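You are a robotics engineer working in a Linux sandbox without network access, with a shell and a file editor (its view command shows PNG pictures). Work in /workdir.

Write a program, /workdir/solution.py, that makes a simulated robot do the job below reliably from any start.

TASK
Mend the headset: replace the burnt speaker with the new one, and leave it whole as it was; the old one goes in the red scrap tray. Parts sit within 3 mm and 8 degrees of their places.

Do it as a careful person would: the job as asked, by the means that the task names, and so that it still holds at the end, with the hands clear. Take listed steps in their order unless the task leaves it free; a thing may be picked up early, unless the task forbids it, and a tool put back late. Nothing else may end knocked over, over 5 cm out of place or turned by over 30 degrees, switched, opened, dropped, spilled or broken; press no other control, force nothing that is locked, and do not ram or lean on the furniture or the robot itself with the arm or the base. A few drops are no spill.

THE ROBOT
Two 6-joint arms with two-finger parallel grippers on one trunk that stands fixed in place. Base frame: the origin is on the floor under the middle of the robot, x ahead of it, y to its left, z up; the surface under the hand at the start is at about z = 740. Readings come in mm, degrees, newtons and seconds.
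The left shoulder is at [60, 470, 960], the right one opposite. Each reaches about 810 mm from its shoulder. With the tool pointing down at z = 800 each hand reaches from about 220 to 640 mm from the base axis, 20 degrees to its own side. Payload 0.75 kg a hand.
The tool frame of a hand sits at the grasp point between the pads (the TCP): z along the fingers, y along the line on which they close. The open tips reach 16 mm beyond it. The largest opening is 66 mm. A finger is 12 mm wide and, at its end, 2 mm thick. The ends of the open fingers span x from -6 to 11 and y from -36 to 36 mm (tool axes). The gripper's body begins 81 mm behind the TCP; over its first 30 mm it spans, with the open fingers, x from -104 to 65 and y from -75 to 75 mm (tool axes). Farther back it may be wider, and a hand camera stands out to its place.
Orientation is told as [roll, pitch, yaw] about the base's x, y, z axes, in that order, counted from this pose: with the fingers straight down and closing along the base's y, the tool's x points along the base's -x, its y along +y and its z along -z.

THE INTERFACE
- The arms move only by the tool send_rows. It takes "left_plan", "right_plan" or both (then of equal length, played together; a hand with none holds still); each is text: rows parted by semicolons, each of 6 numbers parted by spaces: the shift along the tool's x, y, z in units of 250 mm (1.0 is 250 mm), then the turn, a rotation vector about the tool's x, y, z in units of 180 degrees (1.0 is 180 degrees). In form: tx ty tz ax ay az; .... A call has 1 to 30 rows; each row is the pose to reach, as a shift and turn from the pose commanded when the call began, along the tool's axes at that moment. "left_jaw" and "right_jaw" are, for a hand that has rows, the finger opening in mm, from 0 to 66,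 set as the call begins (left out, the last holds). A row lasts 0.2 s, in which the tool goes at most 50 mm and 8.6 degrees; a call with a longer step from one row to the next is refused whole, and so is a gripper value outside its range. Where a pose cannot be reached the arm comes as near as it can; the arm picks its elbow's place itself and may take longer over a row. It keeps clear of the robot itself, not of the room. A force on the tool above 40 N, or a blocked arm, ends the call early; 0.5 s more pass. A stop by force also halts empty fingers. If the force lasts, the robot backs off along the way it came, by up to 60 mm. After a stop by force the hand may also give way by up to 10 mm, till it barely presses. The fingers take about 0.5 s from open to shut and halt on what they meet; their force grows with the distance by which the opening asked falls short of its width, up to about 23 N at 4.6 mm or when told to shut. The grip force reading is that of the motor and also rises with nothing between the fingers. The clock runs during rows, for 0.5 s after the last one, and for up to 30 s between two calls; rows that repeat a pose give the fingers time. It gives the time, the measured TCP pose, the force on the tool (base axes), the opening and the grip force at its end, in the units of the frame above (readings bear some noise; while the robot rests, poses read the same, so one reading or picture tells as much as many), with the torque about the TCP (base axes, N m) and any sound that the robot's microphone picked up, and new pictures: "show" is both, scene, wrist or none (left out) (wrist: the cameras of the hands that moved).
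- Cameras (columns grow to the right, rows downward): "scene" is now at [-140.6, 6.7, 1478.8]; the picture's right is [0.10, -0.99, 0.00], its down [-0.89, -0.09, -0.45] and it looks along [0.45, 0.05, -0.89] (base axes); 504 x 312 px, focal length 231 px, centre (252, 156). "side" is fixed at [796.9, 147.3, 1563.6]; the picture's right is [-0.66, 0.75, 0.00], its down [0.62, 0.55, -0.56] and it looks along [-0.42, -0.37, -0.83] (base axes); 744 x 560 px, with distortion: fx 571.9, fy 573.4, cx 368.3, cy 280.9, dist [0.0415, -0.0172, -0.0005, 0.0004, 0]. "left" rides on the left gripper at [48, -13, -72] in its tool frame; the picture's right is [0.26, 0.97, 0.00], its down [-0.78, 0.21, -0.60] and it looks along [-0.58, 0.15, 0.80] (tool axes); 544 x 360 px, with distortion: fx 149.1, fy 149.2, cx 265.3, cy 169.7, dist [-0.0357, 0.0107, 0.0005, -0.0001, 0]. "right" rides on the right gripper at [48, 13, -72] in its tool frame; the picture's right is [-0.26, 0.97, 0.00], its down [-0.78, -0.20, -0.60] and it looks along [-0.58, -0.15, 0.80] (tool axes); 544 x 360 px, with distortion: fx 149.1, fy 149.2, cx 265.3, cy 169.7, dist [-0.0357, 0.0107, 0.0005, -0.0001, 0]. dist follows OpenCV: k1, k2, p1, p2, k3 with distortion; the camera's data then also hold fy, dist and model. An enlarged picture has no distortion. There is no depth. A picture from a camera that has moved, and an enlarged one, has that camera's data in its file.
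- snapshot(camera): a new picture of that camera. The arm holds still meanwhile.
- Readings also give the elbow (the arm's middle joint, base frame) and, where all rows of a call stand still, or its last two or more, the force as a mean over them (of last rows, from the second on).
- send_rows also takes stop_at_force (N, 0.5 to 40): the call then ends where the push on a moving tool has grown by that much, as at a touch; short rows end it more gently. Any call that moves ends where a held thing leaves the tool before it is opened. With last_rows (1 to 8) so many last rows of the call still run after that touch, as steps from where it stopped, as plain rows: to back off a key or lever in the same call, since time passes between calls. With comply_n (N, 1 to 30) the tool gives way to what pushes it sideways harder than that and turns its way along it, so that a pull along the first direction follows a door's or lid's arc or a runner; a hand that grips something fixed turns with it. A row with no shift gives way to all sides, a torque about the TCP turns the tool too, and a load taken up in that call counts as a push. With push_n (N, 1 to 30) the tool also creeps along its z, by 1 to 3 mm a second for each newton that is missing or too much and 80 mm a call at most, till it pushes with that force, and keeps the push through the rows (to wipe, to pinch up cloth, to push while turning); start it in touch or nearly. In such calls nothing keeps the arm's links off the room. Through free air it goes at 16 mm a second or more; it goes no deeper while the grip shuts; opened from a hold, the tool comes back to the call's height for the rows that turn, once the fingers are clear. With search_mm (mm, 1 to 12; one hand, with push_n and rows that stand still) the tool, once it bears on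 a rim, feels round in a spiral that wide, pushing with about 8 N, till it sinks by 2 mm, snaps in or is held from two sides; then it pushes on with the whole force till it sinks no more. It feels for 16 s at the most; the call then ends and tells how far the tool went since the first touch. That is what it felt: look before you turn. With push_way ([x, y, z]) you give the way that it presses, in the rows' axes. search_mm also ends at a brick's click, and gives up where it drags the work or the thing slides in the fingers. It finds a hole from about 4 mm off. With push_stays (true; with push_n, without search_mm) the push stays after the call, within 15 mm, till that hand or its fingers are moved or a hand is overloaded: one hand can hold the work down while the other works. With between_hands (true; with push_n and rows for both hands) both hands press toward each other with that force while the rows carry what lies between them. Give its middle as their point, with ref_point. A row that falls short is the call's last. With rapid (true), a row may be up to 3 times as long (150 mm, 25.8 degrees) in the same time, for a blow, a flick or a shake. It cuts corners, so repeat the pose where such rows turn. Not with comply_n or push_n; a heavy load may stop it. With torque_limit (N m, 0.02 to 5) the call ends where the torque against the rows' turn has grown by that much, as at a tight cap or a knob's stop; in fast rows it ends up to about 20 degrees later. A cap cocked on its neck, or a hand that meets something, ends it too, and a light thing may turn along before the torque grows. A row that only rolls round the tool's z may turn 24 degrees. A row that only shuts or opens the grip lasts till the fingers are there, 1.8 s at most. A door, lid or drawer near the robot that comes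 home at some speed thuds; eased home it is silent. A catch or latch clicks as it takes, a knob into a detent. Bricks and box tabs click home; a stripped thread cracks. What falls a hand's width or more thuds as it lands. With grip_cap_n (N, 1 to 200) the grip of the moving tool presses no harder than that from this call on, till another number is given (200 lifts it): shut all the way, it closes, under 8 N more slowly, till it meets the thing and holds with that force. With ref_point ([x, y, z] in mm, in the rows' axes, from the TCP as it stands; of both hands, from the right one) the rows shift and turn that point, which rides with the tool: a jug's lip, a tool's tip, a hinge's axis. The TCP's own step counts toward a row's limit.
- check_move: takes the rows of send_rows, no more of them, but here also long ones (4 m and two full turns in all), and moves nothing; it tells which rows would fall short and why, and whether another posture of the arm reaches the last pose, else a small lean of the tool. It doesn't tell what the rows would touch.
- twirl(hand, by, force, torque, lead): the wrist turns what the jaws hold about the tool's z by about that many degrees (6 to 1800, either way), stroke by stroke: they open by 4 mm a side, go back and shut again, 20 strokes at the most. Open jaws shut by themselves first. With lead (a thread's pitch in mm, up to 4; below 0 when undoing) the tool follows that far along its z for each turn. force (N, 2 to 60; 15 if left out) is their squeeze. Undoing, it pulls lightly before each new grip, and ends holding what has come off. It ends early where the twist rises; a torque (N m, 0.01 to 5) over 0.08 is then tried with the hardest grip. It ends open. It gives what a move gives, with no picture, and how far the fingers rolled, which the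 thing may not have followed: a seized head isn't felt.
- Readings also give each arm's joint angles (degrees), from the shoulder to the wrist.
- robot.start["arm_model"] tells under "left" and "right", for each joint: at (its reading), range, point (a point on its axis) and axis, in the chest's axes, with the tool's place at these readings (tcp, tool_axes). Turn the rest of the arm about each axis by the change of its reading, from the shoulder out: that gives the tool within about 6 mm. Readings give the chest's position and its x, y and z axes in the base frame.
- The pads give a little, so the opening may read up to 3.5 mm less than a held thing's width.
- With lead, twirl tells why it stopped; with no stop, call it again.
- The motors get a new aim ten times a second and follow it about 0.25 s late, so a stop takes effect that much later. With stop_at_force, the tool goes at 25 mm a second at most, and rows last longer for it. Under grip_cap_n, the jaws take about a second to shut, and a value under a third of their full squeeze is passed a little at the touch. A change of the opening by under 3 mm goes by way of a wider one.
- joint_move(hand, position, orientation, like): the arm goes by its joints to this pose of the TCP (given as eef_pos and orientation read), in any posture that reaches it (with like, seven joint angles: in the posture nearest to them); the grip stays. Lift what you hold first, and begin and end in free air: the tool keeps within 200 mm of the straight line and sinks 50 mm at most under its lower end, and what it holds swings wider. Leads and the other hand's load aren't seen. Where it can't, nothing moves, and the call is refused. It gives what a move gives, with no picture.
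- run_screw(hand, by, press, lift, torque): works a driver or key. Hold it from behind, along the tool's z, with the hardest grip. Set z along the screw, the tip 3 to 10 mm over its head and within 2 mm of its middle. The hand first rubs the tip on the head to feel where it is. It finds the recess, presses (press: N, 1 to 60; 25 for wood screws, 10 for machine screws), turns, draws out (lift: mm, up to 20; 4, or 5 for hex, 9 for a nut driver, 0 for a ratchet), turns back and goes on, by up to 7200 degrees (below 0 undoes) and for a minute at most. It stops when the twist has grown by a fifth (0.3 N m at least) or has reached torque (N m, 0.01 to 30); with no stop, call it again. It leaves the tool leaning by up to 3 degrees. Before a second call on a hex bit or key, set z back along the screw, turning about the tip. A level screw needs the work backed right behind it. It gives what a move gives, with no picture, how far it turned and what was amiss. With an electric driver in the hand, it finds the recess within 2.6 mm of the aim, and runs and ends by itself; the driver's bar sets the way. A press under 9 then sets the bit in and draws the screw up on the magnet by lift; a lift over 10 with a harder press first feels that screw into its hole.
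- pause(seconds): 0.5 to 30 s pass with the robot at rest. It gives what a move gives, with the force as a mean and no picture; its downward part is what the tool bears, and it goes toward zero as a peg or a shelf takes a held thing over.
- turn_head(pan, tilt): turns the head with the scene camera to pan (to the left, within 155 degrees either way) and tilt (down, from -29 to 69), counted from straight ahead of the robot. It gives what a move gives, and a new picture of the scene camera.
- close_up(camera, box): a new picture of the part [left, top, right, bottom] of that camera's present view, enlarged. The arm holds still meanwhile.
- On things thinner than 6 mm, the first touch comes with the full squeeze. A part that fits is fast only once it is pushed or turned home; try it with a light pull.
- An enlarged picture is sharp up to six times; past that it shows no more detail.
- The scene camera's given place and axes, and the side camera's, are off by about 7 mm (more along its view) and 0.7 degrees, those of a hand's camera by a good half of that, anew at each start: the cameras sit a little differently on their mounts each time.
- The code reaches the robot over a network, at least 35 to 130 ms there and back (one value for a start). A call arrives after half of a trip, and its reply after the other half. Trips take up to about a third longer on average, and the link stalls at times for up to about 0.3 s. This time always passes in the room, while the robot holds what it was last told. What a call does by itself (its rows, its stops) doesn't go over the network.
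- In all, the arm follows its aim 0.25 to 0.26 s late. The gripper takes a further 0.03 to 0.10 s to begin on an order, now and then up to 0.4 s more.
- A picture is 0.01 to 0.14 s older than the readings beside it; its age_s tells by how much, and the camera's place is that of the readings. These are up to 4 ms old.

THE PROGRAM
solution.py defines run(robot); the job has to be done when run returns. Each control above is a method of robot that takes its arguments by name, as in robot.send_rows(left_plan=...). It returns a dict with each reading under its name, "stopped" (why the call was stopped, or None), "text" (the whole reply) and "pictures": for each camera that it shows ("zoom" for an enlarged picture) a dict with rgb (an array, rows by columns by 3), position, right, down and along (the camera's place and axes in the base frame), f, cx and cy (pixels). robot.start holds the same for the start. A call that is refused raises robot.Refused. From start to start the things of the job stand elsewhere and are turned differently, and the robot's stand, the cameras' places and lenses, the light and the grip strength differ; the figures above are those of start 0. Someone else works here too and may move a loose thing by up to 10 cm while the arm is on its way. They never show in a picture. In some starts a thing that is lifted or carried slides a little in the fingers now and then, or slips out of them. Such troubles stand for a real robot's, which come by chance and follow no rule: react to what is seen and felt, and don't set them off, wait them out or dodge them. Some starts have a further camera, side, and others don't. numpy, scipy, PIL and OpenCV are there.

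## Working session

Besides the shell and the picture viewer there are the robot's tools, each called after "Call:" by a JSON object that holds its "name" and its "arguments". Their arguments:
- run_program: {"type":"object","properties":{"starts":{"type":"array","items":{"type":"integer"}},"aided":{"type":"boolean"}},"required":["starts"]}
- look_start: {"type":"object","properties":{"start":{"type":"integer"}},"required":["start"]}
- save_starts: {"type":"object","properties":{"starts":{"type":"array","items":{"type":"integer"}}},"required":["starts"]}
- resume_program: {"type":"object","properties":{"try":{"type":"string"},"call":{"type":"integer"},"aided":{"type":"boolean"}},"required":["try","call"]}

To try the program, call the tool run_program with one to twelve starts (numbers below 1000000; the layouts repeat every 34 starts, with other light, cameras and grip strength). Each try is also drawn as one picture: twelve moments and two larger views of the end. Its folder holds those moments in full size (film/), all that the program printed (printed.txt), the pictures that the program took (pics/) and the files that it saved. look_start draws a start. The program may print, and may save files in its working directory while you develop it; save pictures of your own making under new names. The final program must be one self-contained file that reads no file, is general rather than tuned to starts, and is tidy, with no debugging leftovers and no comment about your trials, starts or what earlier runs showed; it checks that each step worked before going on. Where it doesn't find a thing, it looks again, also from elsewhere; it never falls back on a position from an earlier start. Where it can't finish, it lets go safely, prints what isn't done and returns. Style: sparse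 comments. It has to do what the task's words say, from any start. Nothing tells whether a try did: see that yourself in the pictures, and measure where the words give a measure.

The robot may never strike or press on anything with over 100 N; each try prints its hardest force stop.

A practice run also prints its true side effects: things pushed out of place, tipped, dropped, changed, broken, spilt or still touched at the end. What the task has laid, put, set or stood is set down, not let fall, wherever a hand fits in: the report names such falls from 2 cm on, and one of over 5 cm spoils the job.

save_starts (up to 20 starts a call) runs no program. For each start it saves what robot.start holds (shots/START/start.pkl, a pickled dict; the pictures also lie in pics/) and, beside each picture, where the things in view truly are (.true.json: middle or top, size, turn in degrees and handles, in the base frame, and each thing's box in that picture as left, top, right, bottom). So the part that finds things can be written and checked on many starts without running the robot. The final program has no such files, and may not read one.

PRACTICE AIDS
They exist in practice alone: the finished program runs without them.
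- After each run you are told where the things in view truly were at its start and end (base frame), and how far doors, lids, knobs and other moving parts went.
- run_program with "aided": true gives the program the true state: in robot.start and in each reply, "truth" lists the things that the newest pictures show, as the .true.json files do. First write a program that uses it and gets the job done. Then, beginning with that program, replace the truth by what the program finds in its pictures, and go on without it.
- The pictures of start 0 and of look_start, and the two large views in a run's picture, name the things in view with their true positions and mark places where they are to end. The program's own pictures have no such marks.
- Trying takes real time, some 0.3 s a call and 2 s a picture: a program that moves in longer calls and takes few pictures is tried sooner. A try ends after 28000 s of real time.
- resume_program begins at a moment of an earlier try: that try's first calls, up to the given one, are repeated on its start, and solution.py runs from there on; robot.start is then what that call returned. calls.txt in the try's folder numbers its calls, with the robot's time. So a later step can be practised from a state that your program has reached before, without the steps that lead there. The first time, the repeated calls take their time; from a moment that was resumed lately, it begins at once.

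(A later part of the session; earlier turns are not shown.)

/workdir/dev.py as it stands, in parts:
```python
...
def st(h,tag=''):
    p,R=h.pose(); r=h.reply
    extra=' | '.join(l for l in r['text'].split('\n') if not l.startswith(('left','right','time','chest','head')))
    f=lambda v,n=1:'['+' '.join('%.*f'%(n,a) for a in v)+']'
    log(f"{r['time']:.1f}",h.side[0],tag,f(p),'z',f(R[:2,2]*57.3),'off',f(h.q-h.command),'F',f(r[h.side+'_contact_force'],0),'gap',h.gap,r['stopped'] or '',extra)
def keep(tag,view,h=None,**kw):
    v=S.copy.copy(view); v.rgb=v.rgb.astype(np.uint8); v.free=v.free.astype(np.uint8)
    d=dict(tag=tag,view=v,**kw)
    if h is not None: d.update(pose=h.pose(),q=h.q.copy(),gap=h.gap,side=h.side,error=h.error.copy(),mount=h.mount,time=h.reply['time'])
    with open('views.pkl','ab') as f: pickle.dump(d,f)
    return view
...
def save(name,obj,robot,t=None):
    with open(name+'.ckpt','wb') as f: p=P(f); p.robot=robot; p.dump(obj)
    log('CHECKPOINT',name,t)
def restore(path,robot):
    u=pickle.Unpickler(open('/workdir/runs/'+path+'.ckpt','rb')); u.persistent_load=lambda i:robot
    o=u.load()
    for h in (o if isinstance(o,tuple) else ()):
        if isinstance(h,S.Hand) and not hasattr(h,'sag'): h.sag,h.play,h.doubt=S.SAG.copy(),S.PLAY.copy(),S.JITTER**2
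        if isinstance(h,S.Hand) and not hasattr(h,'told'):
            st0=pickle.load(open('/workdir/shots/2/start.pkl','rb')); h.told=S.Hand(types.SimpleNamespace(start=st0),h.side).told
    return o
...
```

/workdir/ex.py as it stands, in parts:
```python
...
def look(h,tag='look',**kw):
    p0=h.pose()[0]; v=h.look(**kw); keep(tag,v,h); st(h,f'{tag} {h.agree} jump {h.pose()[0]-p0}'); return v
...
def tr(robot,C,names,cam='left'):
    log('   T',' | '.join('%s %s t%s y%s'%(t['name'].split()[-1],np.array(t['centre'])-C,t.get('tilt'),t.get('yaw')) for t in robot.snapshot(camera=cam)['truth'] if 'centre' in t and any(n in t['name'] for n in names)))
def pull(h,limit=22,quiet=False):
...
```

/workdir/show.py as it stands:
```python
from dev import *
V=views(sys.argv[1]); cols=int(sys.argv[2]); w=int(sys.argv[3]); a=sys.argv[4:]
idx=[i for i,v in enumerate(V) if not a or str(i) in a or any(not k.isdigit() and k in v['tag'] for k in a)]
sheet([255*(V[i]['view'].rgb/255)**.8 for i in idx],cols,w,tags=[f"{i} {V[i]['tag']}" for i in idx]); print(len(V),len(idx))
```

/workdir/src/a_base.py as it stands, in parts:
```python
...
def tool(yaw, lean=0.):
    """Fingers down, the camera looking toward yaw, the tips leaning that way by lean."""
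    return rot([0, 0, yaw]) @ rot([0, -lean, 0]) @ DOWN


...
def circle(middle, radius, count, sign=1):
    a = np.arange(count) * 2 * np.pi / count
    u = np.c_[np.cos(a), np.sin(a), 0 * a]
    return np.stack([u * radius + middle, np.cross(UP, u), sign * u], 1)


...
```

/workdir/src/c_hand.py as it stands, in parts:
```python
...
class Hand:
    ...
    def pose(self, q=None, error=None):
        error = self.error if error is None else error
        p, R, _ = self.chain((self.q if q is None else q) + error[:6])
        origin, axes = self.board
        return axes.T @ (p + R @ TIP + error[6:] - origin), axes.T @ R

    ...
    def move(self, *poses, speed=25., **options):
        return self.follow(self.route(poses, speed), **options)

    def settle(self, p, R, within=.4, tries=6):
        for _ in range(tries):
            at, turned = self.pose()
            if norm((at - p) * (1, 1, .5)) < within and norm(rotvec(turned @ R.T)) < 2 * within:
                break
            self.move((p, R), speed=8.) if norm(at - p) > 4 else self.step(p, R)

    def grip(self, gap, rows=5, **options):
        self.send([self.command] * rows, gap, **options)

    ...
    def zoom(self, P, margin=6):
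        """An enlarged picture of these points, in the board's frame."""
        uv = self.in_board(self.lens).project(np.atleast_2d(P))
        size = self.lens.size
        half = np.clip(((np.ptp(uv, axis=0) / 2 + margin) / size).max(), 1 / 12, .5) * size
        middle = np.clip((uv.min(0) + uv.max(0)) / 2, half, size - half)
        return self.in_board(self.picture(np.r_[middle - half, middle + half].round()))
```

```bash
cd /workdir && cat src/c_hand.py
```

```text
# ---------------------------------------------------------------- the arms

JOINTS = [0, 1, 3, 4, 5, 6]
SAG = vec(0, 1.25, .28, .03, .17, .02)
PLAY = vec(.16, .98, .38, .07, .08, .22)
JITTER = vec(.07, .2, .25, .1, .15, .12)
STIFFNESS = vec(43, 265, 227, 78, 37, 10.4)
TIP = vec(4.2, 0, 16)
FINGER = [np.array(hull, float) for hull in (
    [(4.9, 0, 0), (-4.9, 0, 0), (4.9, 2, 0), (-4.9, 2, 0), (15, 26, -53), (16, 5, -54), (-25, 5, -56), (-24, 26, -54)],
    [(15, 6, -52), (15, 24, -53), (21, 5, -61), (23, 27, -61), (23, 6, -68), (23, 27, -70), (-28, 5, -59),
     (-23, 14, -103)],
    [(17, 11, -73), (17, 23, -65), (-23, 11, -72), (24, 5, -93), (7, 39, -93), (-25, 4, -96), (-25, 4, -59)])]


def on_finger(points, side, gap):
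    return np.array(points, float) * (1, side, 1) + (0, side * gap / 2, 0)


def finger_edges(gap, camera_y):
    parts = []
    for s in (-1, 1):
        a, b, c, d, e = on_finger([(5.31, 2.91, -2), (8.94, 10.7, -20), (4.88, 0, 0), (-4.85, 0, 0), (-12, 1.9, -20)],
                                  s, gap)
        parts.append(segment(a, b, (1, s, .3), 20))
        if gap / 2 - s * camera_y > 8:
            parts += [segment(c, d, (0, -s, 0), 12)[2:-2], segment(d, e, (0, -s, 0), 20)[2:]]
    return np.concatenate(parts)


class Hand:
    """An arm with soft, sticky joints. Its poses are those of the point between the fingertips."""

    def __init__(self, robot, side):
        self.robot, self.side = robot, side
        start = robot.start
        model = start['arm_model'][side]
        self.zero = np.array(model['at'])[JOINTS]
        self.points = np.array(model['point'])[JOINTS] + start['chest position']
        self.axes = unit(np.array(model['axis'])[JOINTS])
        self.limits = np.array(model['range'])[JOINTS]
        self.tcp = np.array(model['tcp']) + start['chest position'], orthonormal(np.transpose(model['tool_axes']))
        self.board = np.zeros(3), np.eye(3)
        self.error = np.zeros(9)
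        self.cov = np.diag(vec(1.5, 1.5, 2.5, 2.5, 3, 2.5, 10, 10, 6) ** 2)
        # A joint rests at its command plus its sag, less its play in the way it last moved.
        self.sag, self.play, self.doubt = SAG.copy(), PLAY.copy(), JITTER ** 2
        self.read(start)
        p, R, _ = self.chain(self.q)
        self.lens = View(start['pictures'][side])
        self.told = R.T @ (self.lens.p - p), R.T @ self.lens.R
        self.mount = self.told[0] - TIP, self.told[1]
        self.command = self.q.copy()
        self.q_seen = self.q.copy()

    def chain(self, q):
        R, t, axes, points = np.eye(3), np.zeros(3), [], []
        for axis, point, angle in zip(self.axes, self.points, q - self.zero):
            axes.append(R @ axis)
            points.append(R @ point + t)
            turn = rot(axis * angle)
            t, R = t + R @ (point - turn @ point), R @ turn
        p = R @ self.tcp[0] + t
        J = np.r_[np.radians(np.cross(axes, p - np.array(points))).T, np.transpose(axes)]
        return p, R @ self.tcp[1], J

    def read(self, reply):
        self.reply = reply
        self.gap = reply[self.side + '_finger_gap']
        self.squeeze = reply[self.side + '_grasp_force']
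        q = np.array(reply[self.side + '_joint angles'])[JOINTS]
        R = Rotation.from_euler('xyz', reply[self.side + '_orientation'], degrees=True).as_matrix() @ DOWN
        self.sense(q, reply[self.side + '_eef_pos'], R, .05)

    def sense(self, q, p, R, doubt):
        p0, R0, J = self.chain(q)
        w = 1 / vec(.15, .15, .15, .06, .06, .06) ** 2
        miss = np.r_[p - p0, rotvec(R @ R0.T)]
        self.q = q + np.linalg.solve(J.T * w @ J + np.eye(6) / doubt ** 2, J.T * w @ miss)

    def pose(self, q=None, error=None):
        error = self.error if error is None else error
        p, R, _ = self.chain((self.q if q is None else q) + error[:6])
        origin, axes = self.board
        return axes.T @ (p + R @ TIP + error[6:] - origin), axes.T @ R

    def shoulder(self):
        origin, axes = self.board
        return axes.T @ (self.points[1] - origin)

    def solve(self, p, R, q=None):
        """The joint readings at which the fingertips are there, or None."""
        origin, axes = self.board
        R = axes @ R
        p = axes @ p + origin - self.error[6:] - R @ TIP
        q = (self.q if q is None else q) + self.error[:6]
        for _ in range(40):
            p0, R0, J = self.chain(q)
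            miss = np.r_[p - p0, rotvec(R @ R0.T)]
            if abs(miss).max() < 1e-3:
                q = q - self.error[:6]
                inside = (q > self.limits[:, 0] + 3).all() and (q < self.limits[:, 1] - 3).all()
                return q if inside and q[2] > 17 else None
            step = np.linalg.solve(J.T @ J + 1e-4 * np.eye(6), J.T @ miss)
            q = q + step * min(1, 15 / abs(step).max())
            q[2] = max(q[2], 13 + self.error[2])
        return None

    def send(self, commands, jaw=None, **options):
        for k in range(0, len(commands), 30):
            p0, R0, _ = self.chain(self.command)
            rows = []
            for command in commands[k:k + 30]:
                p, R, _ = self.chain(command)
                rows.append(' '.join('%.6f' % v for v in np.r_[R0.T @ (p - p0) / 250, rotvec(R0.T @ R) / 180]))
            options[self.side + '_plan'] = '; '.join(rows)
            if jaw is not None:
                options[self.side + '_jaw'] = float(np.clip(jaw, 0, 66))
            self.read(self.robot.send_rows(**options))
            self.command = command
            if self.reply['stopped']:
                self.command = self.q - self.sag
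                return False
        return True

    def jump(self, q):
        """Go by the joints, through free air."""
        self.command = q - self.sag
        p, R, _ = self.chain(self.command)
        angles = Rotation.from_matrix(R @ DOWN).as_euler('xyz', degrees=True)
        self.read(self.robot.joint_move(hand=self.side, position=p.tolist(), orientation=angles.tolist(),
                                        like=np.insert(self.command, 2, 0).tolist()))

    def follow(self, path, free=True, load=0., jaw=None, **options):
        """Run along these joint readings, leading each joint by its lag; in free air, learn the lag."""
        start, way = self.q.copy(), np.zeros(6)
        held = np.clip(self.q - self.command - self.sag - load, -self.play, self.play)
        commands, q = [], start
        for goal in path:
            moves = abs(goal - q) > (.02, .03, .04, .05, .04, .1)
            way = np.where(moves, np.sign(goal - q), way)
            q = np.where(moves, goal, q)
            commands.append(q - self.sag - load + np.where(way == 0, -held, way * self.play))
        done = self.send(commands, jaw, **options)
        self.doubt = self.doubt + (JITTER * (.15 + .08 * abs(self.q - start).max())) ** 2
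        if done and free:
            miss = self.q - self.command - self.sag + way * self.play
            slid = (way * (self.q - start) > .03) | (way * miss < 0)
            gain = slid * self.doubt / (self.doubt + JITTER ** 2)
            self.sag = self.sag + gain * miss
            self.play = np.clip(self.play - .08 * slid * way * miss, .5 * PLAY, 1.6 * PLAY)
            self.doubt = self.doubt * (1 - gain)
        return done

    def give(self, force):
        """How far the joints yield to this force on the fingertips."""
        J = self.chain(self.q + self.error[:6])[2]
        return J[:3].T @ (self.board[1] @ force) * np.degrees(1) ** 2 / 1000 / STIFFNESS

    def step(self, p, R, **options):
        q = self.solve(p, R)
        if q is None:
            raise Trouble('the %s arm cannot reach %s' % (self.side, p.round()))
        return self.follow([q], **options)

    def route(self, poses, speed):
        """Joint readings along straight lines through these poses, slowing toward the end."""
        corners = [self.pose()] + list(poses)
        legs = [max(norm(b[0] - a[0]) / speed, norm(rotvec(b[1] @ a[1].T)) / 6, 1e-6)
                for a, b in zip(corners, corners[1:])]
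        ends = np.cumsum(legs)
        ease = min(1., ends[-1] / 2)
        count = int(np.ceil(ends[-1] + 2 * ease))
        pace = np.minimum(1, np.minimum(np.arange(count) + .5, count - .5 - np.arange(count)) / (2 * ease))
        path, q = [], self.q
        for s in np.cumsum(pace) / pace.sum() * ends[-1]:
            k = min(np.searchsorted(ends, s), len(legs) - 1)
            (p0, R0), (p1, R1), t = corners[k], corners[k + 1], 1 - (ends[k] - s) / legs[k]
            q = self.solve(p0 + t * (p1 - p0), rot(t * rotvec(R1 @ R0.T)) @ R0, q)
            if q is None:
                raise Trouble('the %s arm cannot reach %s' % (self.side, p1.round()))
            path.append(q)
        return path

    def move(self, *poses, speed=25., **options):
        return self.follow(self.route(poses, speed), **options)

    def settle(self, p, R, within=.4, tries=6):
        for _ in range(tries):
            at, turned = self.pose()
            if norm((at - p) * (1, 1, .5)) < within and norm(rotvec(turned @ R.T)) < 2 * within:
                break
            self.move((p, R), speed=8.) if norm(at - p) > 4 else self.step(p, R)

    def grip(self, gap, rows=5, **options):
        self.send([self.command] * rows, gap, **options)

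    def picture(self, box=None):
        """A picture in the frame of the fingertips."""
        if box is None:
            reply = self.robot.snapshot(camera=self.side)
        else:
            reply = self.robot.close_up(camera=self.side, box=[int(v) for v in box])
        view = View(reply['pictures'][self.side if box is None else 'zoom'])
        R = view.R @ self.told[1].T
        self.sense(self.q, view.p - R @ self.told[0], R, .3)
        view.p, view.R = self.mount
        for side in (-1, 1):
            for hull in FINGER:
                view.cover(on_finger(hull, side, self.gap))
        if box is None:
            view.free[int(.88 * view.size[1]):] = 0
        return view

    def calibrate(self):
        """Find the camera's place from the outline of the fingers."""
        middle = self.lens.at(*self.mount).project(vec(0, 0, -8))
        shots = []
        for gap in (66, 40, 18):
            self.grip(gap)
            shots.append((self.picture(np.r_[middle - (105, 65), middle + (105, 75)]), self.gap))
        p0, R0 = self.mount
        grid = np.stack(np.meshgrid(*[np.arange(-16, 16.1, 1.6)] * 3), -1).reshape(-1, 3)
        score = 0
        for view, gap in shots:
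            dark = cv2.GaussianBlur(-np.log(view.rgb.max(2) + 20), (0, 0), 3)
            edges = finger_edges(gap, p0[1])[::2]
            n = view.normals(edges)[1]
            uv = view.project(edges[None, :, 0] - grid[:, None])
            score = score + (sample(dark, uv - 4 * n) - sample(dark, uv + 4 * n)).clip(-1, .6).sum(1)
        x = np.r_[grid[score.argmax()], 0, 0, 0]
        for span in (8, 5, 3, 2):
            pairs = []
            for view, gap in shots:
                edges = finger_edges(gap, p0[1] + x[1])
                uv, n = view.at(p0 + x[:3], rot(x[3:]) @ R0).normals(edges)
                seen, drop = find_steps(-view.rgb.mean(2), uv, n, span)
                ok = (drop > 12) & (uv > 3).all(1) & (uv < view.size - 4).all(1)
                pairs.append((view, edges[ok, 0], seen[ok], n[ok]))

            def miss(y):
                return np.concatenate([((view.at(p0 + y[:3], rot(y[3:]) @ R0).project(P) - seen) * n).sum(1)
                                       for view, P, seen, n in pairs])
            x, _ = robust_fit(miss, x, 0 * x, np.diag(vec(8, 8, 8, .35, .35, .35) ** -2), span / 4)
        self.mount = p0 + x[:3], rot(x[3:]) @ R0
        return (abs(miss(x)) < .6).sum() > 150

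    def in_board(self, view, error=None):
        p, R = self.pose(error=error)
        return view.at(p + R @ self.mount[0], R @ self.mount[1])

    def look(self, hidden=None):
        """Take a picture and correct the hand's pose by the board in it; gives the view in the board's frame."""
        view = self.picture()
        if hidden is not None:
            view.cover(hidden)
        way = abs(self.q - self.q_seen)
        drift = np.r_[.05 + .1 * np.minimum(way, 1) + .008 * way, [.15 + .02 * way[:3].max()] * 3]
        self.cov, self.q_seen = self.cov + np.diag(drift ** 2), self.q.copy()

        def place(x):
            return self.in_board(view, x)
        x, H, agree = fit_board(place, self.error, self.error, np.linalg.inv(self.cov), (7, 4, 2.5, 2))
        edges = np.concatenate([BLUE_EDGES, WHITE_EDGES])[:, 0]
        expected = view.shows(place(x).project(edges)).sum()
        if agree < .5 * expected or self.cov[1, 1] > 1:
            wide = self.cov + np.diag(vec(.3, .3, .5, .5, .5, .5, 1, 1, 1) ** 2)
            other = search_board(place, self.error, wide, np.random.default_rng(0))
            if other[2] > agree + 5:
                x, H, agree = other
        self.sure = agree >= max(30, .3 * expected)
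        if self.sure:
            self.error, self.cov = x, np.linalg.inv(H)
        self.agree = agree, int(expected)
        return place(self.error)

    def zoom(self, P, margin=6):
        """An enlarged picture of these points, in the board's frame."""
        uv = self.in_board(self.lens).project(np.atleast_2d(P))
        size = self.lens.size
        half = np.clip(((np.ptp(uv, axis=0) / 2 + margin) / size).max(), 1 / 12, .5) * size
        middle = np.clip((uv.min(0) + uv.max(0)) / 2, half, size - half)
        return self.in_board(self.picture(np.r_[middle - half, middle + half].round()))
```

Call:
{"name": "resume_program", "arguments": {"try": "runs/022_start2", "call": 193, "aided": true}}

```text
start 2: the program ran to its end; ended at 282 s after 136 calls; force stops 0; side effects: none; picture: runs/023_start2/film.png
truly, at the start (base frame, mm): new speaker middle [324.0, -85.0, 758.0], turned -99.0 degrees; red dust screen middle [423.0, 20.0, 777.0], turned -90.0 degrees; black ear pad middle [423.0, 20.0, 780.0], turned -90.0 degrees; scrap top [312.0, -232.0, 755.0], turned -158.0 degrees; red scrap tray middle [312.0, -232.0, 760.0], turned -158.0 degrees; black headset middle [482.0, -49.0, 772.0], turned -90.0 degrees; blue project board middle [452.0, 2.0, 765.0], turned -90.0 degrees
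truly, at the end (base frame, mm): new speaker middle [324.0, -85.0, 758.0], turned -99.0 degrees; blue speaker plate middle [424.0, 22.0, 775.0], turned -91.0 degrees; white pin middle [557.0, 77.0, 762.0], turned -73.0 degrees; white pin middle [557.0, 157.0, 762.0], turned -175.0 degrees; white pin middle [557.0, 197.0, 762.0], turned -74.0 degrees; white pin middle [534.0, 171.0, 760.0], turned -176.0 degrees; red dust screen middle [366.0, 206.0, 755.0], turned -91.0 degrees; black ear pad middle [464.0, 208.0, 764.0], turned -89.0 degrees; scrap top [312.0, -232.0, 755.0], turned -158.0 degrees; blue project board middle [452.0, 2.0, 765.0], turned -90.0 degrees; black headset middle [482.0, -49.0, 774.0], turned -91.0 degrees; headset leaflet middle [782.0, -58.0, 873.0], turned -85.0 degrees; red scrap tray middle [312.0, -232.0, 760.0], turned -158.0 degrees; green t-shirt middle [619.0, -472.0, 773.0]; blue t-shirt middle [619.0, 464.0, 773.0]; yellow basket middle [632.0, -466.0, 770.0], turned -90.0 degrees
```

```bash
cd /workdir && grep -v "pull " runs/023_start2/dev.txt | cut -c1-230; grep "pull " runs/023_start2/dev.txt | cut -c1-150 | head -70; python3 show.py runs/023_start2 4 400 pin grip hand rack
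```

```text
163.1 l look (143, 164) jump [-1.45  0.22 -1.4 ] [19.5 25.4 795.8] z [-0.4 0.4] off [-0.0 0.1 0.1 -0.0 0.4 -0.3] F [1 -1 1] gap 17.8  
   T plate [  0.   1. 775.] t1 y-90.0
170.1 l at [25.0 23.6 776.1] z [0.1 -0.1] off [-0.1 0.5 -0.1 -0.0 0.3 -0.3] F [0 -1 2] gap 17.8  
172.2 l grip [24.4 24.5 774.1] z [-0.1 0.1] off [-0.1 0.7 -0.2 -0.0 0.4 -0.3] F [-3 5 3] gap 7.9  
   T plate [  1.   0. 780.] t3 y-91.0 | pin [ 23. -23. 775.] t3 y-91.0 | pin [ 24.  23. 786.] t1 y-91.0 | pin [134. 177. 762.] t0 y-74.0 | pin [-23. -23. 776.] t3 y-91.0
191.0 l look (91, 127) jump [1.54 0.08 1.51] [137.2 140.6 783.2] z [0.0 -0.0] off [-0.2 0.2 1.1 -0.0 -0.5 0.0] F [2 -2 0] gap 7.9  
198.5 l in [137.3 133.9 774.2] z [0.5 -0.3] off [0.2 0.2 0.0 -0.1 0.6 0.1] F [-4 3 6] gap 7.8  
   T pin [ 24. -22. 771.] t1 y-91.0 | pin [134. 137. 762.] t0 y-175.0 | pin [134. 177. 762.] t0 y-74.0 | pin [-23. -22. 771.] t1 y-91.0
206.1 l look (132, 168) jump [-1.06  0.39 -1.41] [-26.3 -22.1 793.4] z [-0.3 0.3] off [-0.1 0.6 -0.4 -0.1 0.4 -0.3] F [1 -0 0] gap 17.6  
   T plate [  1.   1. 775.] t1 y-91.0
213.2 l at [-23.8 -23.1 776.1] z [-0.1 0.0] off [0.1 0.3 0.2 -0.2 0.0 -0.1] F [1 -1 1] gap 17.6  
215.2 l grip [-24.4 -22.6 773.5] z [-0.4 0.2] off [0.1 0.7 -0.1 -0.0 0.2 0.1] F [1 -1 3] gap 7.5  
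   T plate [  1.   1. 781.] t3 y-91.0 | pin [134. 137. 762.] t0 y-175.0 | pin [134. 177. 762.] t0 y-74.0 | pin [-22. -23. 789.] t0 y-91.0
no reach
231.5 l look (63, 80) jump [2.27 0.89 0.02] [112.0 152.3 773.3] z [-0.1 0.5] off [0.2 0.6 -1.0 -0.2 1.0 0.4] F [0 -1 1] gap 7.4  
238.9 l in [112.4 150.9 762.6] z [0.6 -0.4] off [-0.3 -0.1 -0.8 0.0 0.7 -0.0] F [1 1 12] gap 7.4  
   T pin [ 24. -22. 771.] t1 y-91.0 | pin [134. 137. 762.] t0 y-175.0 | pin [134. 177. 762.] t0 y-74.0 | pin [111. 151. 760.] t0 y-176.0
245.5 l look (83, 128) jump [-0.2  -1.13 -0.02] [22.9 -27.8 795.1] z [12.5 -12.3] off [0.1 0.7 -1.0 -0.2 1.2 0.2] F [1 -0 1] gap 17.9  
   T plate [  1.   1. 775.] t1 y-91.0
252.5 l at [26.3 -22.4 774.4] z [12.4 -12.5] off [0.1 0.4 0.1 0.1 0.2 -0.2] F [0 -2 1] gap 17.8  
254.4 l grip [25.2 -23.8 774.4] z [12.5 -12.6] off [0.2 0.3 0.1 0.1 0.0 0.0] F [-1 0 5] gap 7.8  
   T plate [  1.   2. 781.] t3 y-91.0 | pin [ 26. -25. 795.] t2 y-90.0 | pin [134. 137. 762.] t0 y-175.0 | pin [134. 177. 762.] t0 y-74.0 | pin [111. 151. 760.] t0 y-176.0
271.2 l look (133, 149) jump [-0.87  0.24  1.39] [134.4 55.3 781.8] z [13.0 -10.5] off [0.2 0.7 -0.1 -0.2 0.6 0.1] F [-2 1 2] gap 7.7  
278.6 l in [138.7 52.3 775.3] z [14.0 -11.8] off [-0.1 -0.2 0.2 0.1 0.3 -0.1] F [-2 1 7] gap 7.7  
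   T pin [134.  57. 762.] t0 y-73.0 | pin [134. 137. 762.] t0 y-175.0 | pin [134. 177. 762.] t0 y-74.0 | pin [111. 151. 760.] t0 y-176.0
CHECKPOINT a 282.1
173.1 l pull 0.0 [24.3 24.3 775.0] z [-0.2 0.3] off [-0.0 2.3 0.7 -0.0 0.2 -0.3] F [-3 3 -2] gap 7.9  
173.8 l pull 0.4 [24.2 24.2 775.9] z [-0.3 0.3] off [0.3 2.4 -0.1 0.0 0.5 -0.3] F [-4 2 -2] gap 7.9  
174.6 l pull 0.7 [24.2 24.1 776.2] z [-0.3 0.3] off [0.3 2.6 -0.0 0.0 0.5 -0.3] F [-1 -0 -3] gap 7.9  
175.3 l pull 1.5 [24.4 24.3 777.5] z [-0.3 0.3] off [0.3 2.7 -0.2 -0.0 0.7 -0.3] F [-2 2 -2] gap 7.9  
176.1 l pull 1.6 [24.3 24.2 777.6] z [-0.4 0.3] off [0.2 2.8 -0.1 0.1 0.6 -0.3] F [2 -2 -2] gap 7.9  
176.8 l pull 2.4 [24.3 24.3 777.5] z [-0.2 0.1] off [0.2 2.7 0.4 0.2 0.1 -0.3] F [4 -4 -2] gap 7.9  
177.6 l pull 3.4 [24.4 24.2 777.6] z [-0.2 0.1] off [0.2 2.7 0.5 0.2 0.1 -0.3] F [-0 -1 -3] gap 7.9  
178.4 l pull 4.2 [24.3 23.9 781.2] z [-0.3 0.2] off [0.2 2.8 0.6 0.2 0.7 -0.2] F [0 -2 -2] gap 7.9  
179.3 l pull 3.0 [24.4 24.1 780.7] z [-0.2 0.2] off [0.3 2.8 0.3 0.1 0.2 -0.1] F [5 -6 -4] gap 7.9  
180.0 l pull 4.1 [24.4 24.1 780.9] z [-0.2 0.2] off [0.3 2.9 0.5 0.0 0.2 0.3] F [3 -4 -4] gap 7.9  
180.8 l pull 4.9 [24.4 24.2 781.2] z [-0.2 0.2] off [0.3 3.0 0.5 0.1 0.2 0.2] F [-1 -0 -3] gap 7.9  
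181.5 l pull 5.6 [24.4 24.2 781.7] z [-0.2 0.2] off [0.3 3.0 0.6 0.1 0.2 0.2] F [0 -1 -5] gap 7.9  
182.3 l pull 6.3 [24.5 24.3 782.3] z [-0.2 0.2] off [0.2 3.1 0.6 0.1 0.3 0.0] F [-0 0 -6] gap 7.9  
183.0 l pull 6.8 [24.4 24.0 782.7] z [-0.1 0.0] off [0.2 3.0 0.9 0.1 -0.1 -0.4] F [4 -6 -6] gap 7.9  
183.8 l pull 7.4 [24.1 23.9 784.2] z [-0.2 0.1] off [0.3 3.0 1.4 0.2 0.0 -0.3] F [-0 1 -7] gap 7.9  
184.5 l pull 7.4 [24.9 23.8 789.0] z [-0.2 0.2] off [0.3 3.1 0.8 0.1 0.7 -0.3] F [-3 3 -2] gap 7.9  heard: pop
216.0 l pull 0.0 [-24.4 -23.2 776.2] z [-0.4 0.3] off [0.2 2.4 1.0 -0.1 -0.0 0.0] F [-2 2 -4] gap 7.5  
216.8 l pull 0.0 [-24.4 -22.8 776.5] z [-0.4 0.3] off [0.2 2.6 0.1 -0.1 -0.0 0.2] F [1 -3 -2] gap 7.5  
217.5 l pull 0.7 [-24.3 -22.5 779.2] z [-0.5 0.5] off [0.2 2.7 -0.3 -0.1 0.7 0.4] F [-2 2 -3] gap 7.5  
218.3 l pull 0.0 [-24.3 -22.6 779.7] z [-0.5 0.5] off [0.2 2.8 -0.4 -0.1 0.5 0.3] F [2 -2 -5] gap 7.5  
219.0 l pull 0.6 [-24.3 -22.6 780.1] z [-0.5 0.4] off [0.2 2.9 -0.3 -0.1 0.4 0.3] F [1 -1 -5] gap 7.5  
219.8 l pull 1.3 [-24.2 -22.6 780.0] z [-0.5 0.4] off [0.2 3.0 -0.2 -0.1 0.3 0.3] F [4 -7 -5] gap 7.5  
220.5 l pull 2.2 [-24.2 -22.6 780.1] z [-0.5 0.4] off [0.2 3.0 -0.1 -0.1 0.3 0.3] F [4 -6 -5] gap 7.5  
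221.3 l pull 3.1 [-24.2 -22.5 780.5] z [-0.5 0.4] off [0.2 3.1 0.1 -0.1 0.2 0.3] F [5 -8 -6] gap 7.5  
222.0 l pull 3.8 [-24.1 -22.5 780.6] z [-0.4 0.3] off [0.2 3.0 0.5 -0.1 -0.1 0.2] F [5 -8 -5] gap 7.5  
222.8 l pull 4.6 [-24.1 -22.4 781.0] z [-0.4 0.3] off [0.2 3.1 0.5 -0.1 -0.0 0.1] F [2 -3 -7] gap 7.5  
223.5 l pull 5.2 [-24.2 -22.3 781.6] z [-0.4 0.3] off [0.2 3.2 0.6 -0.1 -0.0 0.1] F [2 -3 -7] gap 7.5  
224.3 l pull 5.8 [-24.0 -22.3 784.3] z [-0.6 0.4] off [0.1 3.3 0.2 0.0 0.5 0.1] F [1 -1 -7] gap 7.5  
225.2 l pull 5.1 [-23.4 -24.2 791.3] z [-0.4 0.0] off [-0.1 3.0 -0.4 0.1 0.8 0.2] F [0 -1 -1] gap 7.4  heard: pop
255.2 l pull 0.0 [24.9 -23.7 774.6] z [12.3 -12.6] off [0.2 2.6 0.1 0.1 0.2 -0.2] F [4 -5 -4] gap 7.8  
256.0 l pull 0.8 [25.1 -23.7 775.7] z [12.3 -12.8] off [-0.1 2.6 0.7 0.3 0.2 -0.3] F [4 -4 -4] gap 7.8  
256.7 l pull 1.0 [25.0 -24.1 776.2] z [12.3 -12.8] off [-0.1 2.7 0.7 0.3 0.1 -0.4] F [1 -3 -4] gap 7.8  
257.5 l pull 1.6 [25.2 -23.9 777.4] z [12.3 -12.8] off [-0.1 2.7 0.7 0.3 0.3 -0.5] F [1 -2 -5] gap 7.8  
258.2 l pull 1.8 [25.2 -24.0 778.0] z [12.3 -12.8] off [-0.1 2.8 0.8 0.3 0.2 -0.5] F [0 -1 -5] gap 7.8  
259.0 l pull 2.3 [25.1 -24.2 778.7] z [12.4 -12.8] off [-0.1 2.9 0.8 0.3 0.3 -0.4] F [1 -1 -6] gap 7.8  
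259.8 l pull 2.8 [25.3 -24.0 779.7] z [12.3 -12.7] off [-0.1 3.0 0.7 0.3 0.5 -0.5] F [-1 -1 -6] gap 7.8  
260.5 l pull 3.1 [25.2 -24.0 780.0] z [12.3 -12.7] off [-0.1 3.1 -0.2 0.3 0.5 -0.5] F [5 -4 -7] gap 7.8  
261.2 l pull 3.8 [25.2 -23.9 780.2] z [12.3 -12.7] off [-0.1 3.2 -0.1 0.3 0.6 -0.5] F [5 -6 -7] gap 7.8  
262.0 l pull 4.6 [25.4 -24.0 781.4] z [12.5 -12.9] off [-0.1 3.0 0.4 0.2 0.1 -0.4] F [6 -8 -7] gap 7.8  
262.8 l pull 4.8 [25.4 -24.1 781.7] z [12.5 -13.0] off [-0.1 1.1 1.3 0.3 0.1 -0.4] F [-3 4 -5] gap 7.8  
263.6 l pull 5.5 [27.0 -26.3 785.7] z [12.7 -13.2] off [-0.1 1.3 0.7 0.3 0.5 -0.4] F [-1 2 -2] gap 8.3  
264.4 l pull 4.0 [26.9 -25.8 786.5] z [12.8 -13.0] off [-0.0 3.3 -0.3 -0.0 0.1 -0.3] F [5 -6 -4] gap 7.8  
265.1 l pull 4.4 [26.0 -24.8 786.6] z [12.6 -12.8] off [-0.0 3.3 -0.2 -0.1 0.4 -0.2] F [6 -7 -7] gap 7.7  
265.9 l pull 5.3 [25.5 -24.4 787.1] z [12.6 -12.8] off [-0.0 3.3 0.1 -0.2 0.4 -0.2] F [3 -3 -7] gap 7.7  
266.6 l pull 5.9 [26.3 -25.2 789.3] z [12.6 -12.9] off [-0.0 3.4 0.9 0.1 0.6 -0.2] F [1 -2 -8] gap 7.7  
267.4 l pull 5.5 [28.8 -28.1 803.0] z [13.5 -13.9] off [-0.0 2.2 0.0 0.0 0.1 -0.1] F [3 -4 -2] gap 7.7  heard: pop
21 12
```

View /workdir/pics/m1.png

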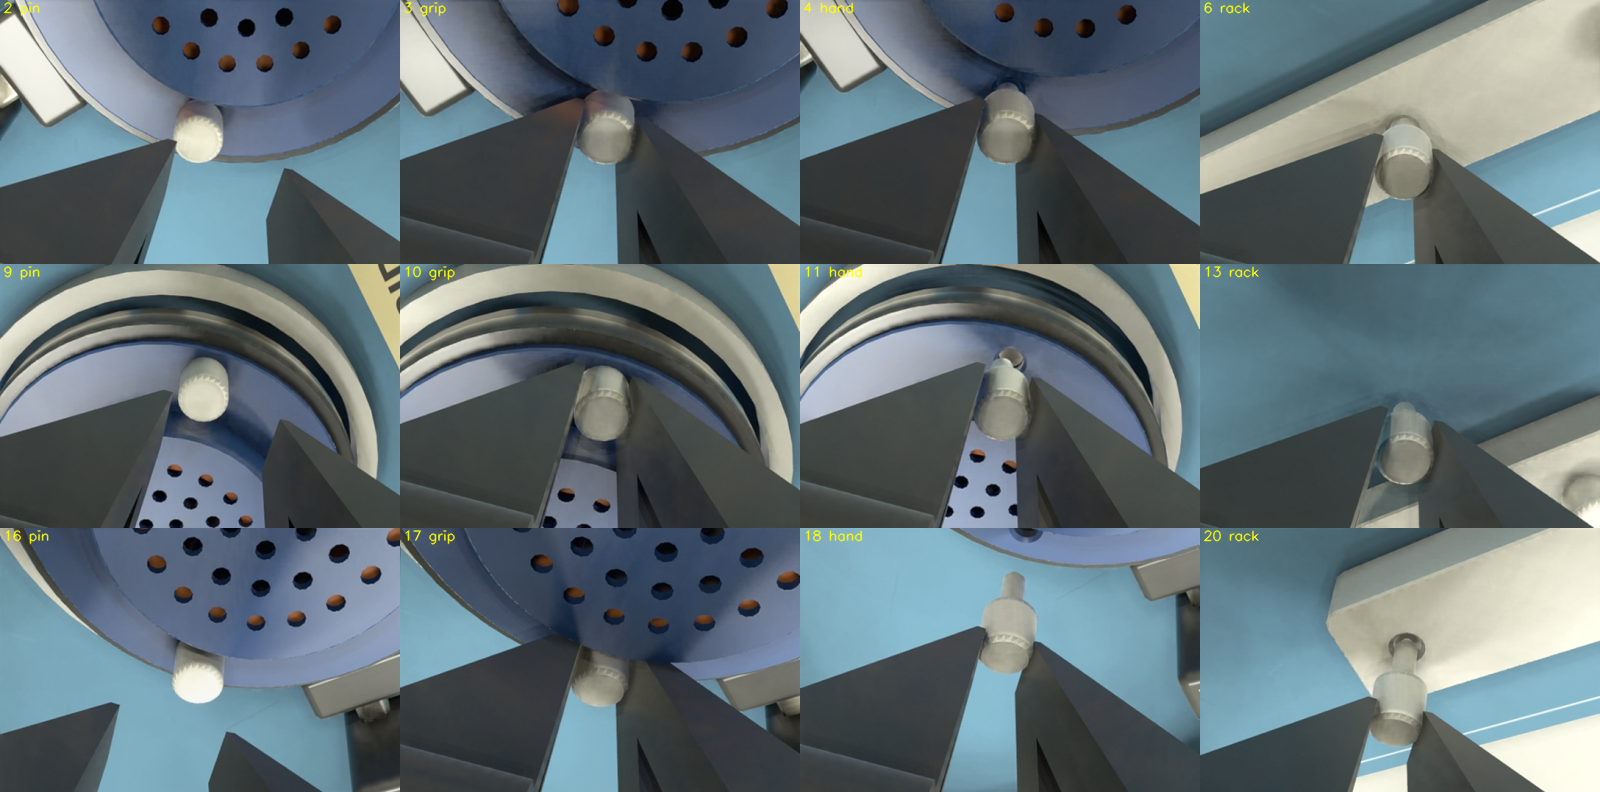

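```bash
cd /workdir
tail -2 runs/023_start2/calls.txt | cut -c1-200
cat > solution.py <<'E'
import sys; sys.path.insert(0,'/workdir')
from ex import *
def run(robot):
    L,R,C=restore('023_start2/a',robot); h=L
    T=tool(-45); c=vec(0.5,1,0)
    h.move((h.pose()[0]*(1,1,0)+UP*815,h.pose()[1]),(c+UP*815,T),(c+UP*795,T),jaw=64); look(h)
    keep('plate',h.zoom(circle(UP*774,42,12)[:,0]),h); tr(robot,C,['plate'])
    h.settle(c+UP*788,T); h.move((c+UP*774,T),speed=3); st(h,'at')
    h.grip(0,grip_cap_n=15); st(h,'grip'); keep('grip',h.zoom(circle(UP*774,42,12)[:,0]),h)
    pull(h,limit=14); tr(robot,C,['plate','gasket','speaker']); keep('hand',h.zoom(circle(UP*780,42,12)[:,0]),h)
    h.move((c+UP*812,T),speed=8); look(h); keep('hand',h.zoom(circle(UP*790,45,12)[:,0]),h); tr(robot,C,['plate','gasket','speaker'])
    P=vec(-50,100,0)
    h.move((P+UP*812,T),(P+UP*780,T)); look(h); keep('hand',h.zoom(circle(P+UP*775,45,12)[:,0]),h); tr(robot,C,['plate','gasket','speaker'])
    for z in (764,760,757,754,751):
        h.move((P+UP*z,T),speed=3,free=z>763); st(h,'down')
        if h.pose()[0][2]>z+1.5: break
    h.grip(64); h.move((P+UP*790,T),speed=10); look(h); keep('parked',h.zoom(circle(P+UP*755,45,12)[:,0]),h); tr(robot,C,['plate','gasket','speaker'])
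    h.move((P+UP*815,T),(c+UP*815,T)); look(h); keep('cup',h.zoom(circle(UP*774,45,12)[:,0]),h); tr(robot,C,['plate','gasket','speaker'])
    h.move((c+UP*790,T)); look(h); keep('cup',h.zoom(circle(UP*774,45,12)[:,0]),h)
    save('a',(L,R,C),robot,h.reply['time'])
E
```

```text
328 282.1 s send_rows
329 282.2 s snapshot
```

Call:
{"name": "resume_program", "arguments": {"try": "runs/023_start2", "call": 329, "aided": true}}

```text
start 2: the program ran to its end; ended at 320 s after 49 calls; force stops 0; side effects: none; picture: runs/024_start2/film.png
truly, at the start (base frame, mm): new speaker middle [324.0, -85.0, 758.0], turned -99.0 degrees; red dust screen middle [423.0, 20.0, 777.0], turned -90.0 degrees; black ear pad middle [423.0, 20.0, 780.0], turned -90.0 degrees; scrap top [312.0, -232.0, 755.0], turned -158.0 degrees; red scrap tray middle [312.0, -232.0, 760.0], turned -158.0 degrees; black headset middle [482.0, -49.0, 772.0], turned -90.0 degrees; blue project board middle [452.0, 2.0, 765.0], turned -90.0 degrees
truly, at the end (base frame, mm): new speaker middle [324.0, -85.0, 758.0], turned -99.0 degrees; orange gasket middle [425.0, 22.0, 775.0], turned -91.0 degrees; blue speaker plate middle [376.0, 119.0, 757.0], turned -91.0 degrees; white pin middle [557.0, 157.0, 762.0], turned -176.0 degrees; white pin middle [557.0, 197.0, 762.0], turned -74.0 degrees; white pin middle [535.0, 171.0, 760.0], turned 155.0 degrees; red dust screen middle [366.0, 206.0, 755.0], turned -91.0 degrees; black ear pad middle [464.0, 208.0, 764.0], turned -89.0 degrees; burnt speaker middle [425.0, 22.0, 770.0], turned -93.0 degrees; scrap top [312.0, -232.0, 755.0], turned -158.0 degrees; blue project board middle [452.0, 2.0, 765.0], turned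 -90.0 degrees; black headset middle [482.0, -49.0, 774.0], turned -91.0 degrees; red scrap tray middle [312.0, -232.0, 760.0], turned -158.0 degrees; headset leaflet middle [782.0, -58.0, 873.0], turned -85.0 degrees; green t-shirt middle [619.0, -472.0, 773.0]; yellow basket middle [632.0, -466.0, 770.0], turned -90.0 degrees
```

```bash
cd /workdir && cat runs/024_start2/dev.txt | cut -c1-200; python3 show.py runs/024_start2 3 520 plate grip hand parked cup
```

```text
284.5 l look (160, 222) jump [-0.59 -0.71 -1.07] [-0.1 1.2 798.3] z [0.1 -0.4] off [-0.1 -0.2 0.8 -0.2 0.0 -0.1] F [0 -1 1] gap 63.4  
   T plate [  1.   2. 777.] t1 y-91.0
291.9 l at [0.2 0.9 772.9] z [-0.1 0.2] off [-0.1 0.3 -0.3 -0.0 0.3 0.0] F [2 -3 11] gap 63.4  
294.4 l grip [0.2 1.2 772.7] z [0.1 0.3] off [-0.0 0.1 0.1 -0.2 0.1 0.2] F [2 -2 10] gap 50.4  
295.3 l pull 0.0 [0.3 0.2 774.3] z [0.3 -0.1] off [0.0 1.9 1.5 -0.1 -0.6 0.2] F [4 -6 -2] gap 50.4  
296.0 l pull 0.1 [0.1 1.2 774.3] z [-0.0 0.3] off [0.1 0.4 0.9 0.1 0.0 0.1] F [-5 5 0] gap 50.4  
296.8 l pull 1.0 [-0.7 2.5 773.9] z [-0.1 0.4] off [-0.2 2.2 0.5 0.1 -0.0 0.1] F [5 -6 -2] gap 50.4  
297.5 l pull 2.1 [-0.1 0.4 775.9] z [0.3 0.1] off [-0.0 0.3 1.4 -0.0 -0.2 0.3] F [-3 6 0] gap 50.4  
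298.3 l pull 1.8 [0.8 -0.5 779.3] z [0.2 0.0] off [0.2 2.5 0.5 -0.1 0.3 0.0] F [2 -2 -2] gap 50.4  
299.0 l pull 0.7 [0.4 1.0 780.3] z [0.2 0.2] off [0.1 2.2 0.1 0.0 -0.2 -0.1] F [5 -5 -2] gap 50.4  
299.8 l pull 1.0 [0.8 1.6 781.5] z [0.1 0.2] off [0.1 2.3 1.2 0.0 -0.1 -0.0] F [-1 -1 -2] gap 50.4  
300.5 l pull 1.2 [1.5 0.9 783.4] z [0.2 0.1] off [-0.2 2.4 0.8 0.0 -0.0 0.0] F [0 -1 -2] gap 50.4  
301.3 l pull 0.9 [-0.4 3.2 785.0] z [-0.1 0.5] off [-0.2 2.1 0.3 0.0 0.3 -0.3] F [-0 0 -2] gap 50.4  
302.0 l pull 0.9 [0.9 -0.8 790.0] z [0.4 -0.0] off [-0.1 2.1 0.6 0.0 0.4 -0.1] F [1 -1 -1] gap 50.4  
   T speaker [ -99. -105.  758.] t0 y-99.0 | gasket [  2.   2. 775.] t0 y-91.0 | plate [  2.   0. 792.] t0 y-91.0 | speaker [  2.   2. 770.] t0 y-93.0
303.7 l look (175, 244) jump [-0.01  0.1   0.26] [3.0 -0.0 810.8] z [0.3 -0.3] off [0.0 2.5 0.5 -0.2 -0.1 0.0] F [0 -0 -2] gap 50.4  
   T speaker [ -99. -105.  758.] t0 y-99.0 | gasket [  2.   2. 775.] t0 y-91.0 | plate [  4.   0. 813.] t1 y-91.0 | speaker [  2.   2. 770.] t0 y-93.0
306.2 l look (91, 136) jump [-0.87  0.9   0.55] [-52.9 103.6 780.9] z [-0.4 0.4] off [0.0 -0.1 0.3 -0.1 0.3 0.1] F [0 -0 1] gap 50.4  
   T speaker [ -99. -105.  758.] t0 y-99.0 | gasket [  2.   2. 775.] t0 y-91.0 | plate [-51. 104. 782.] t0 y-91.0 | speaker [  2.   2. 770.] t0 y-93.0
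308.7 l down [-48.6 98.1 762.9] z [-0.1 -0.1] off [-0.2 0.4 0.6 0.0 0.5 0.0] F [-2 2 0] gap 50.4  
309.9 l down [-50.0 98.8 759.6] z [0.1 -0.4] off [-0.2 0.4 0.1 0.2 -0.0 0.1] F [0 -0 0] gap 50.4  
310.9 l down [-49.1 97.3 756.8] z [-0.1 -0.1] off [0.1 0.6 0.0 0.2 0.5 -0.2] F [-3 3 1] gap 50.4  
312.1 l down [-48.5 98.9 756.5] z [0.1 -0.4] off [-0.1 2.0 -0.2 0.2 0.5 -0.1] F [1 -3 -2] gap 50.4  
315.5 l look (111, 160) jump [0.06 0.06 0.38] [-47.9 96.7 793.7] z [0.6 -0.6] off [-0.1 1.9 0.6 -0.0 -0.1 0.1] F [1 -1 -4] gap 64.8  
   T speaker [ -99. -105.  758.] t0 y-99.0 | gasket [  2.   2. 775.] t0 y-91.0 | plate [-47.  99. 757.] t0 y-91.0 | speaker [  2.   2. 770.] t0 y-93.0
318.0 l look (173, 229) jump [ 0.61 -0.42  0.01] [0.0 0.8 811.6] z [-0.2 0.1] off [-0.1 0.4 0.8 0.1 -0.1 -0.1] F [-4 6 -0] gap 64.8  
   T speaker [ -99. -105.  758.] t0 y-99.0 | gasket [  2.   2. 775.] t0 y-91.0 | plate [-47.  99. 757.] t0 y-91.0 | speaker [  2.   2. 770.] t0 y-93.0
319.3 l look (155, 218) jump [-0.    0.1  -0.46] [-0.3 0.6 789.8] z [-0.2 0.1] off [0.2 0.5 -0.4 0.0 0.6 0.0] F [1 -1 0] gap 64.8  
CHECKPOINT a 319.3
14 8
```

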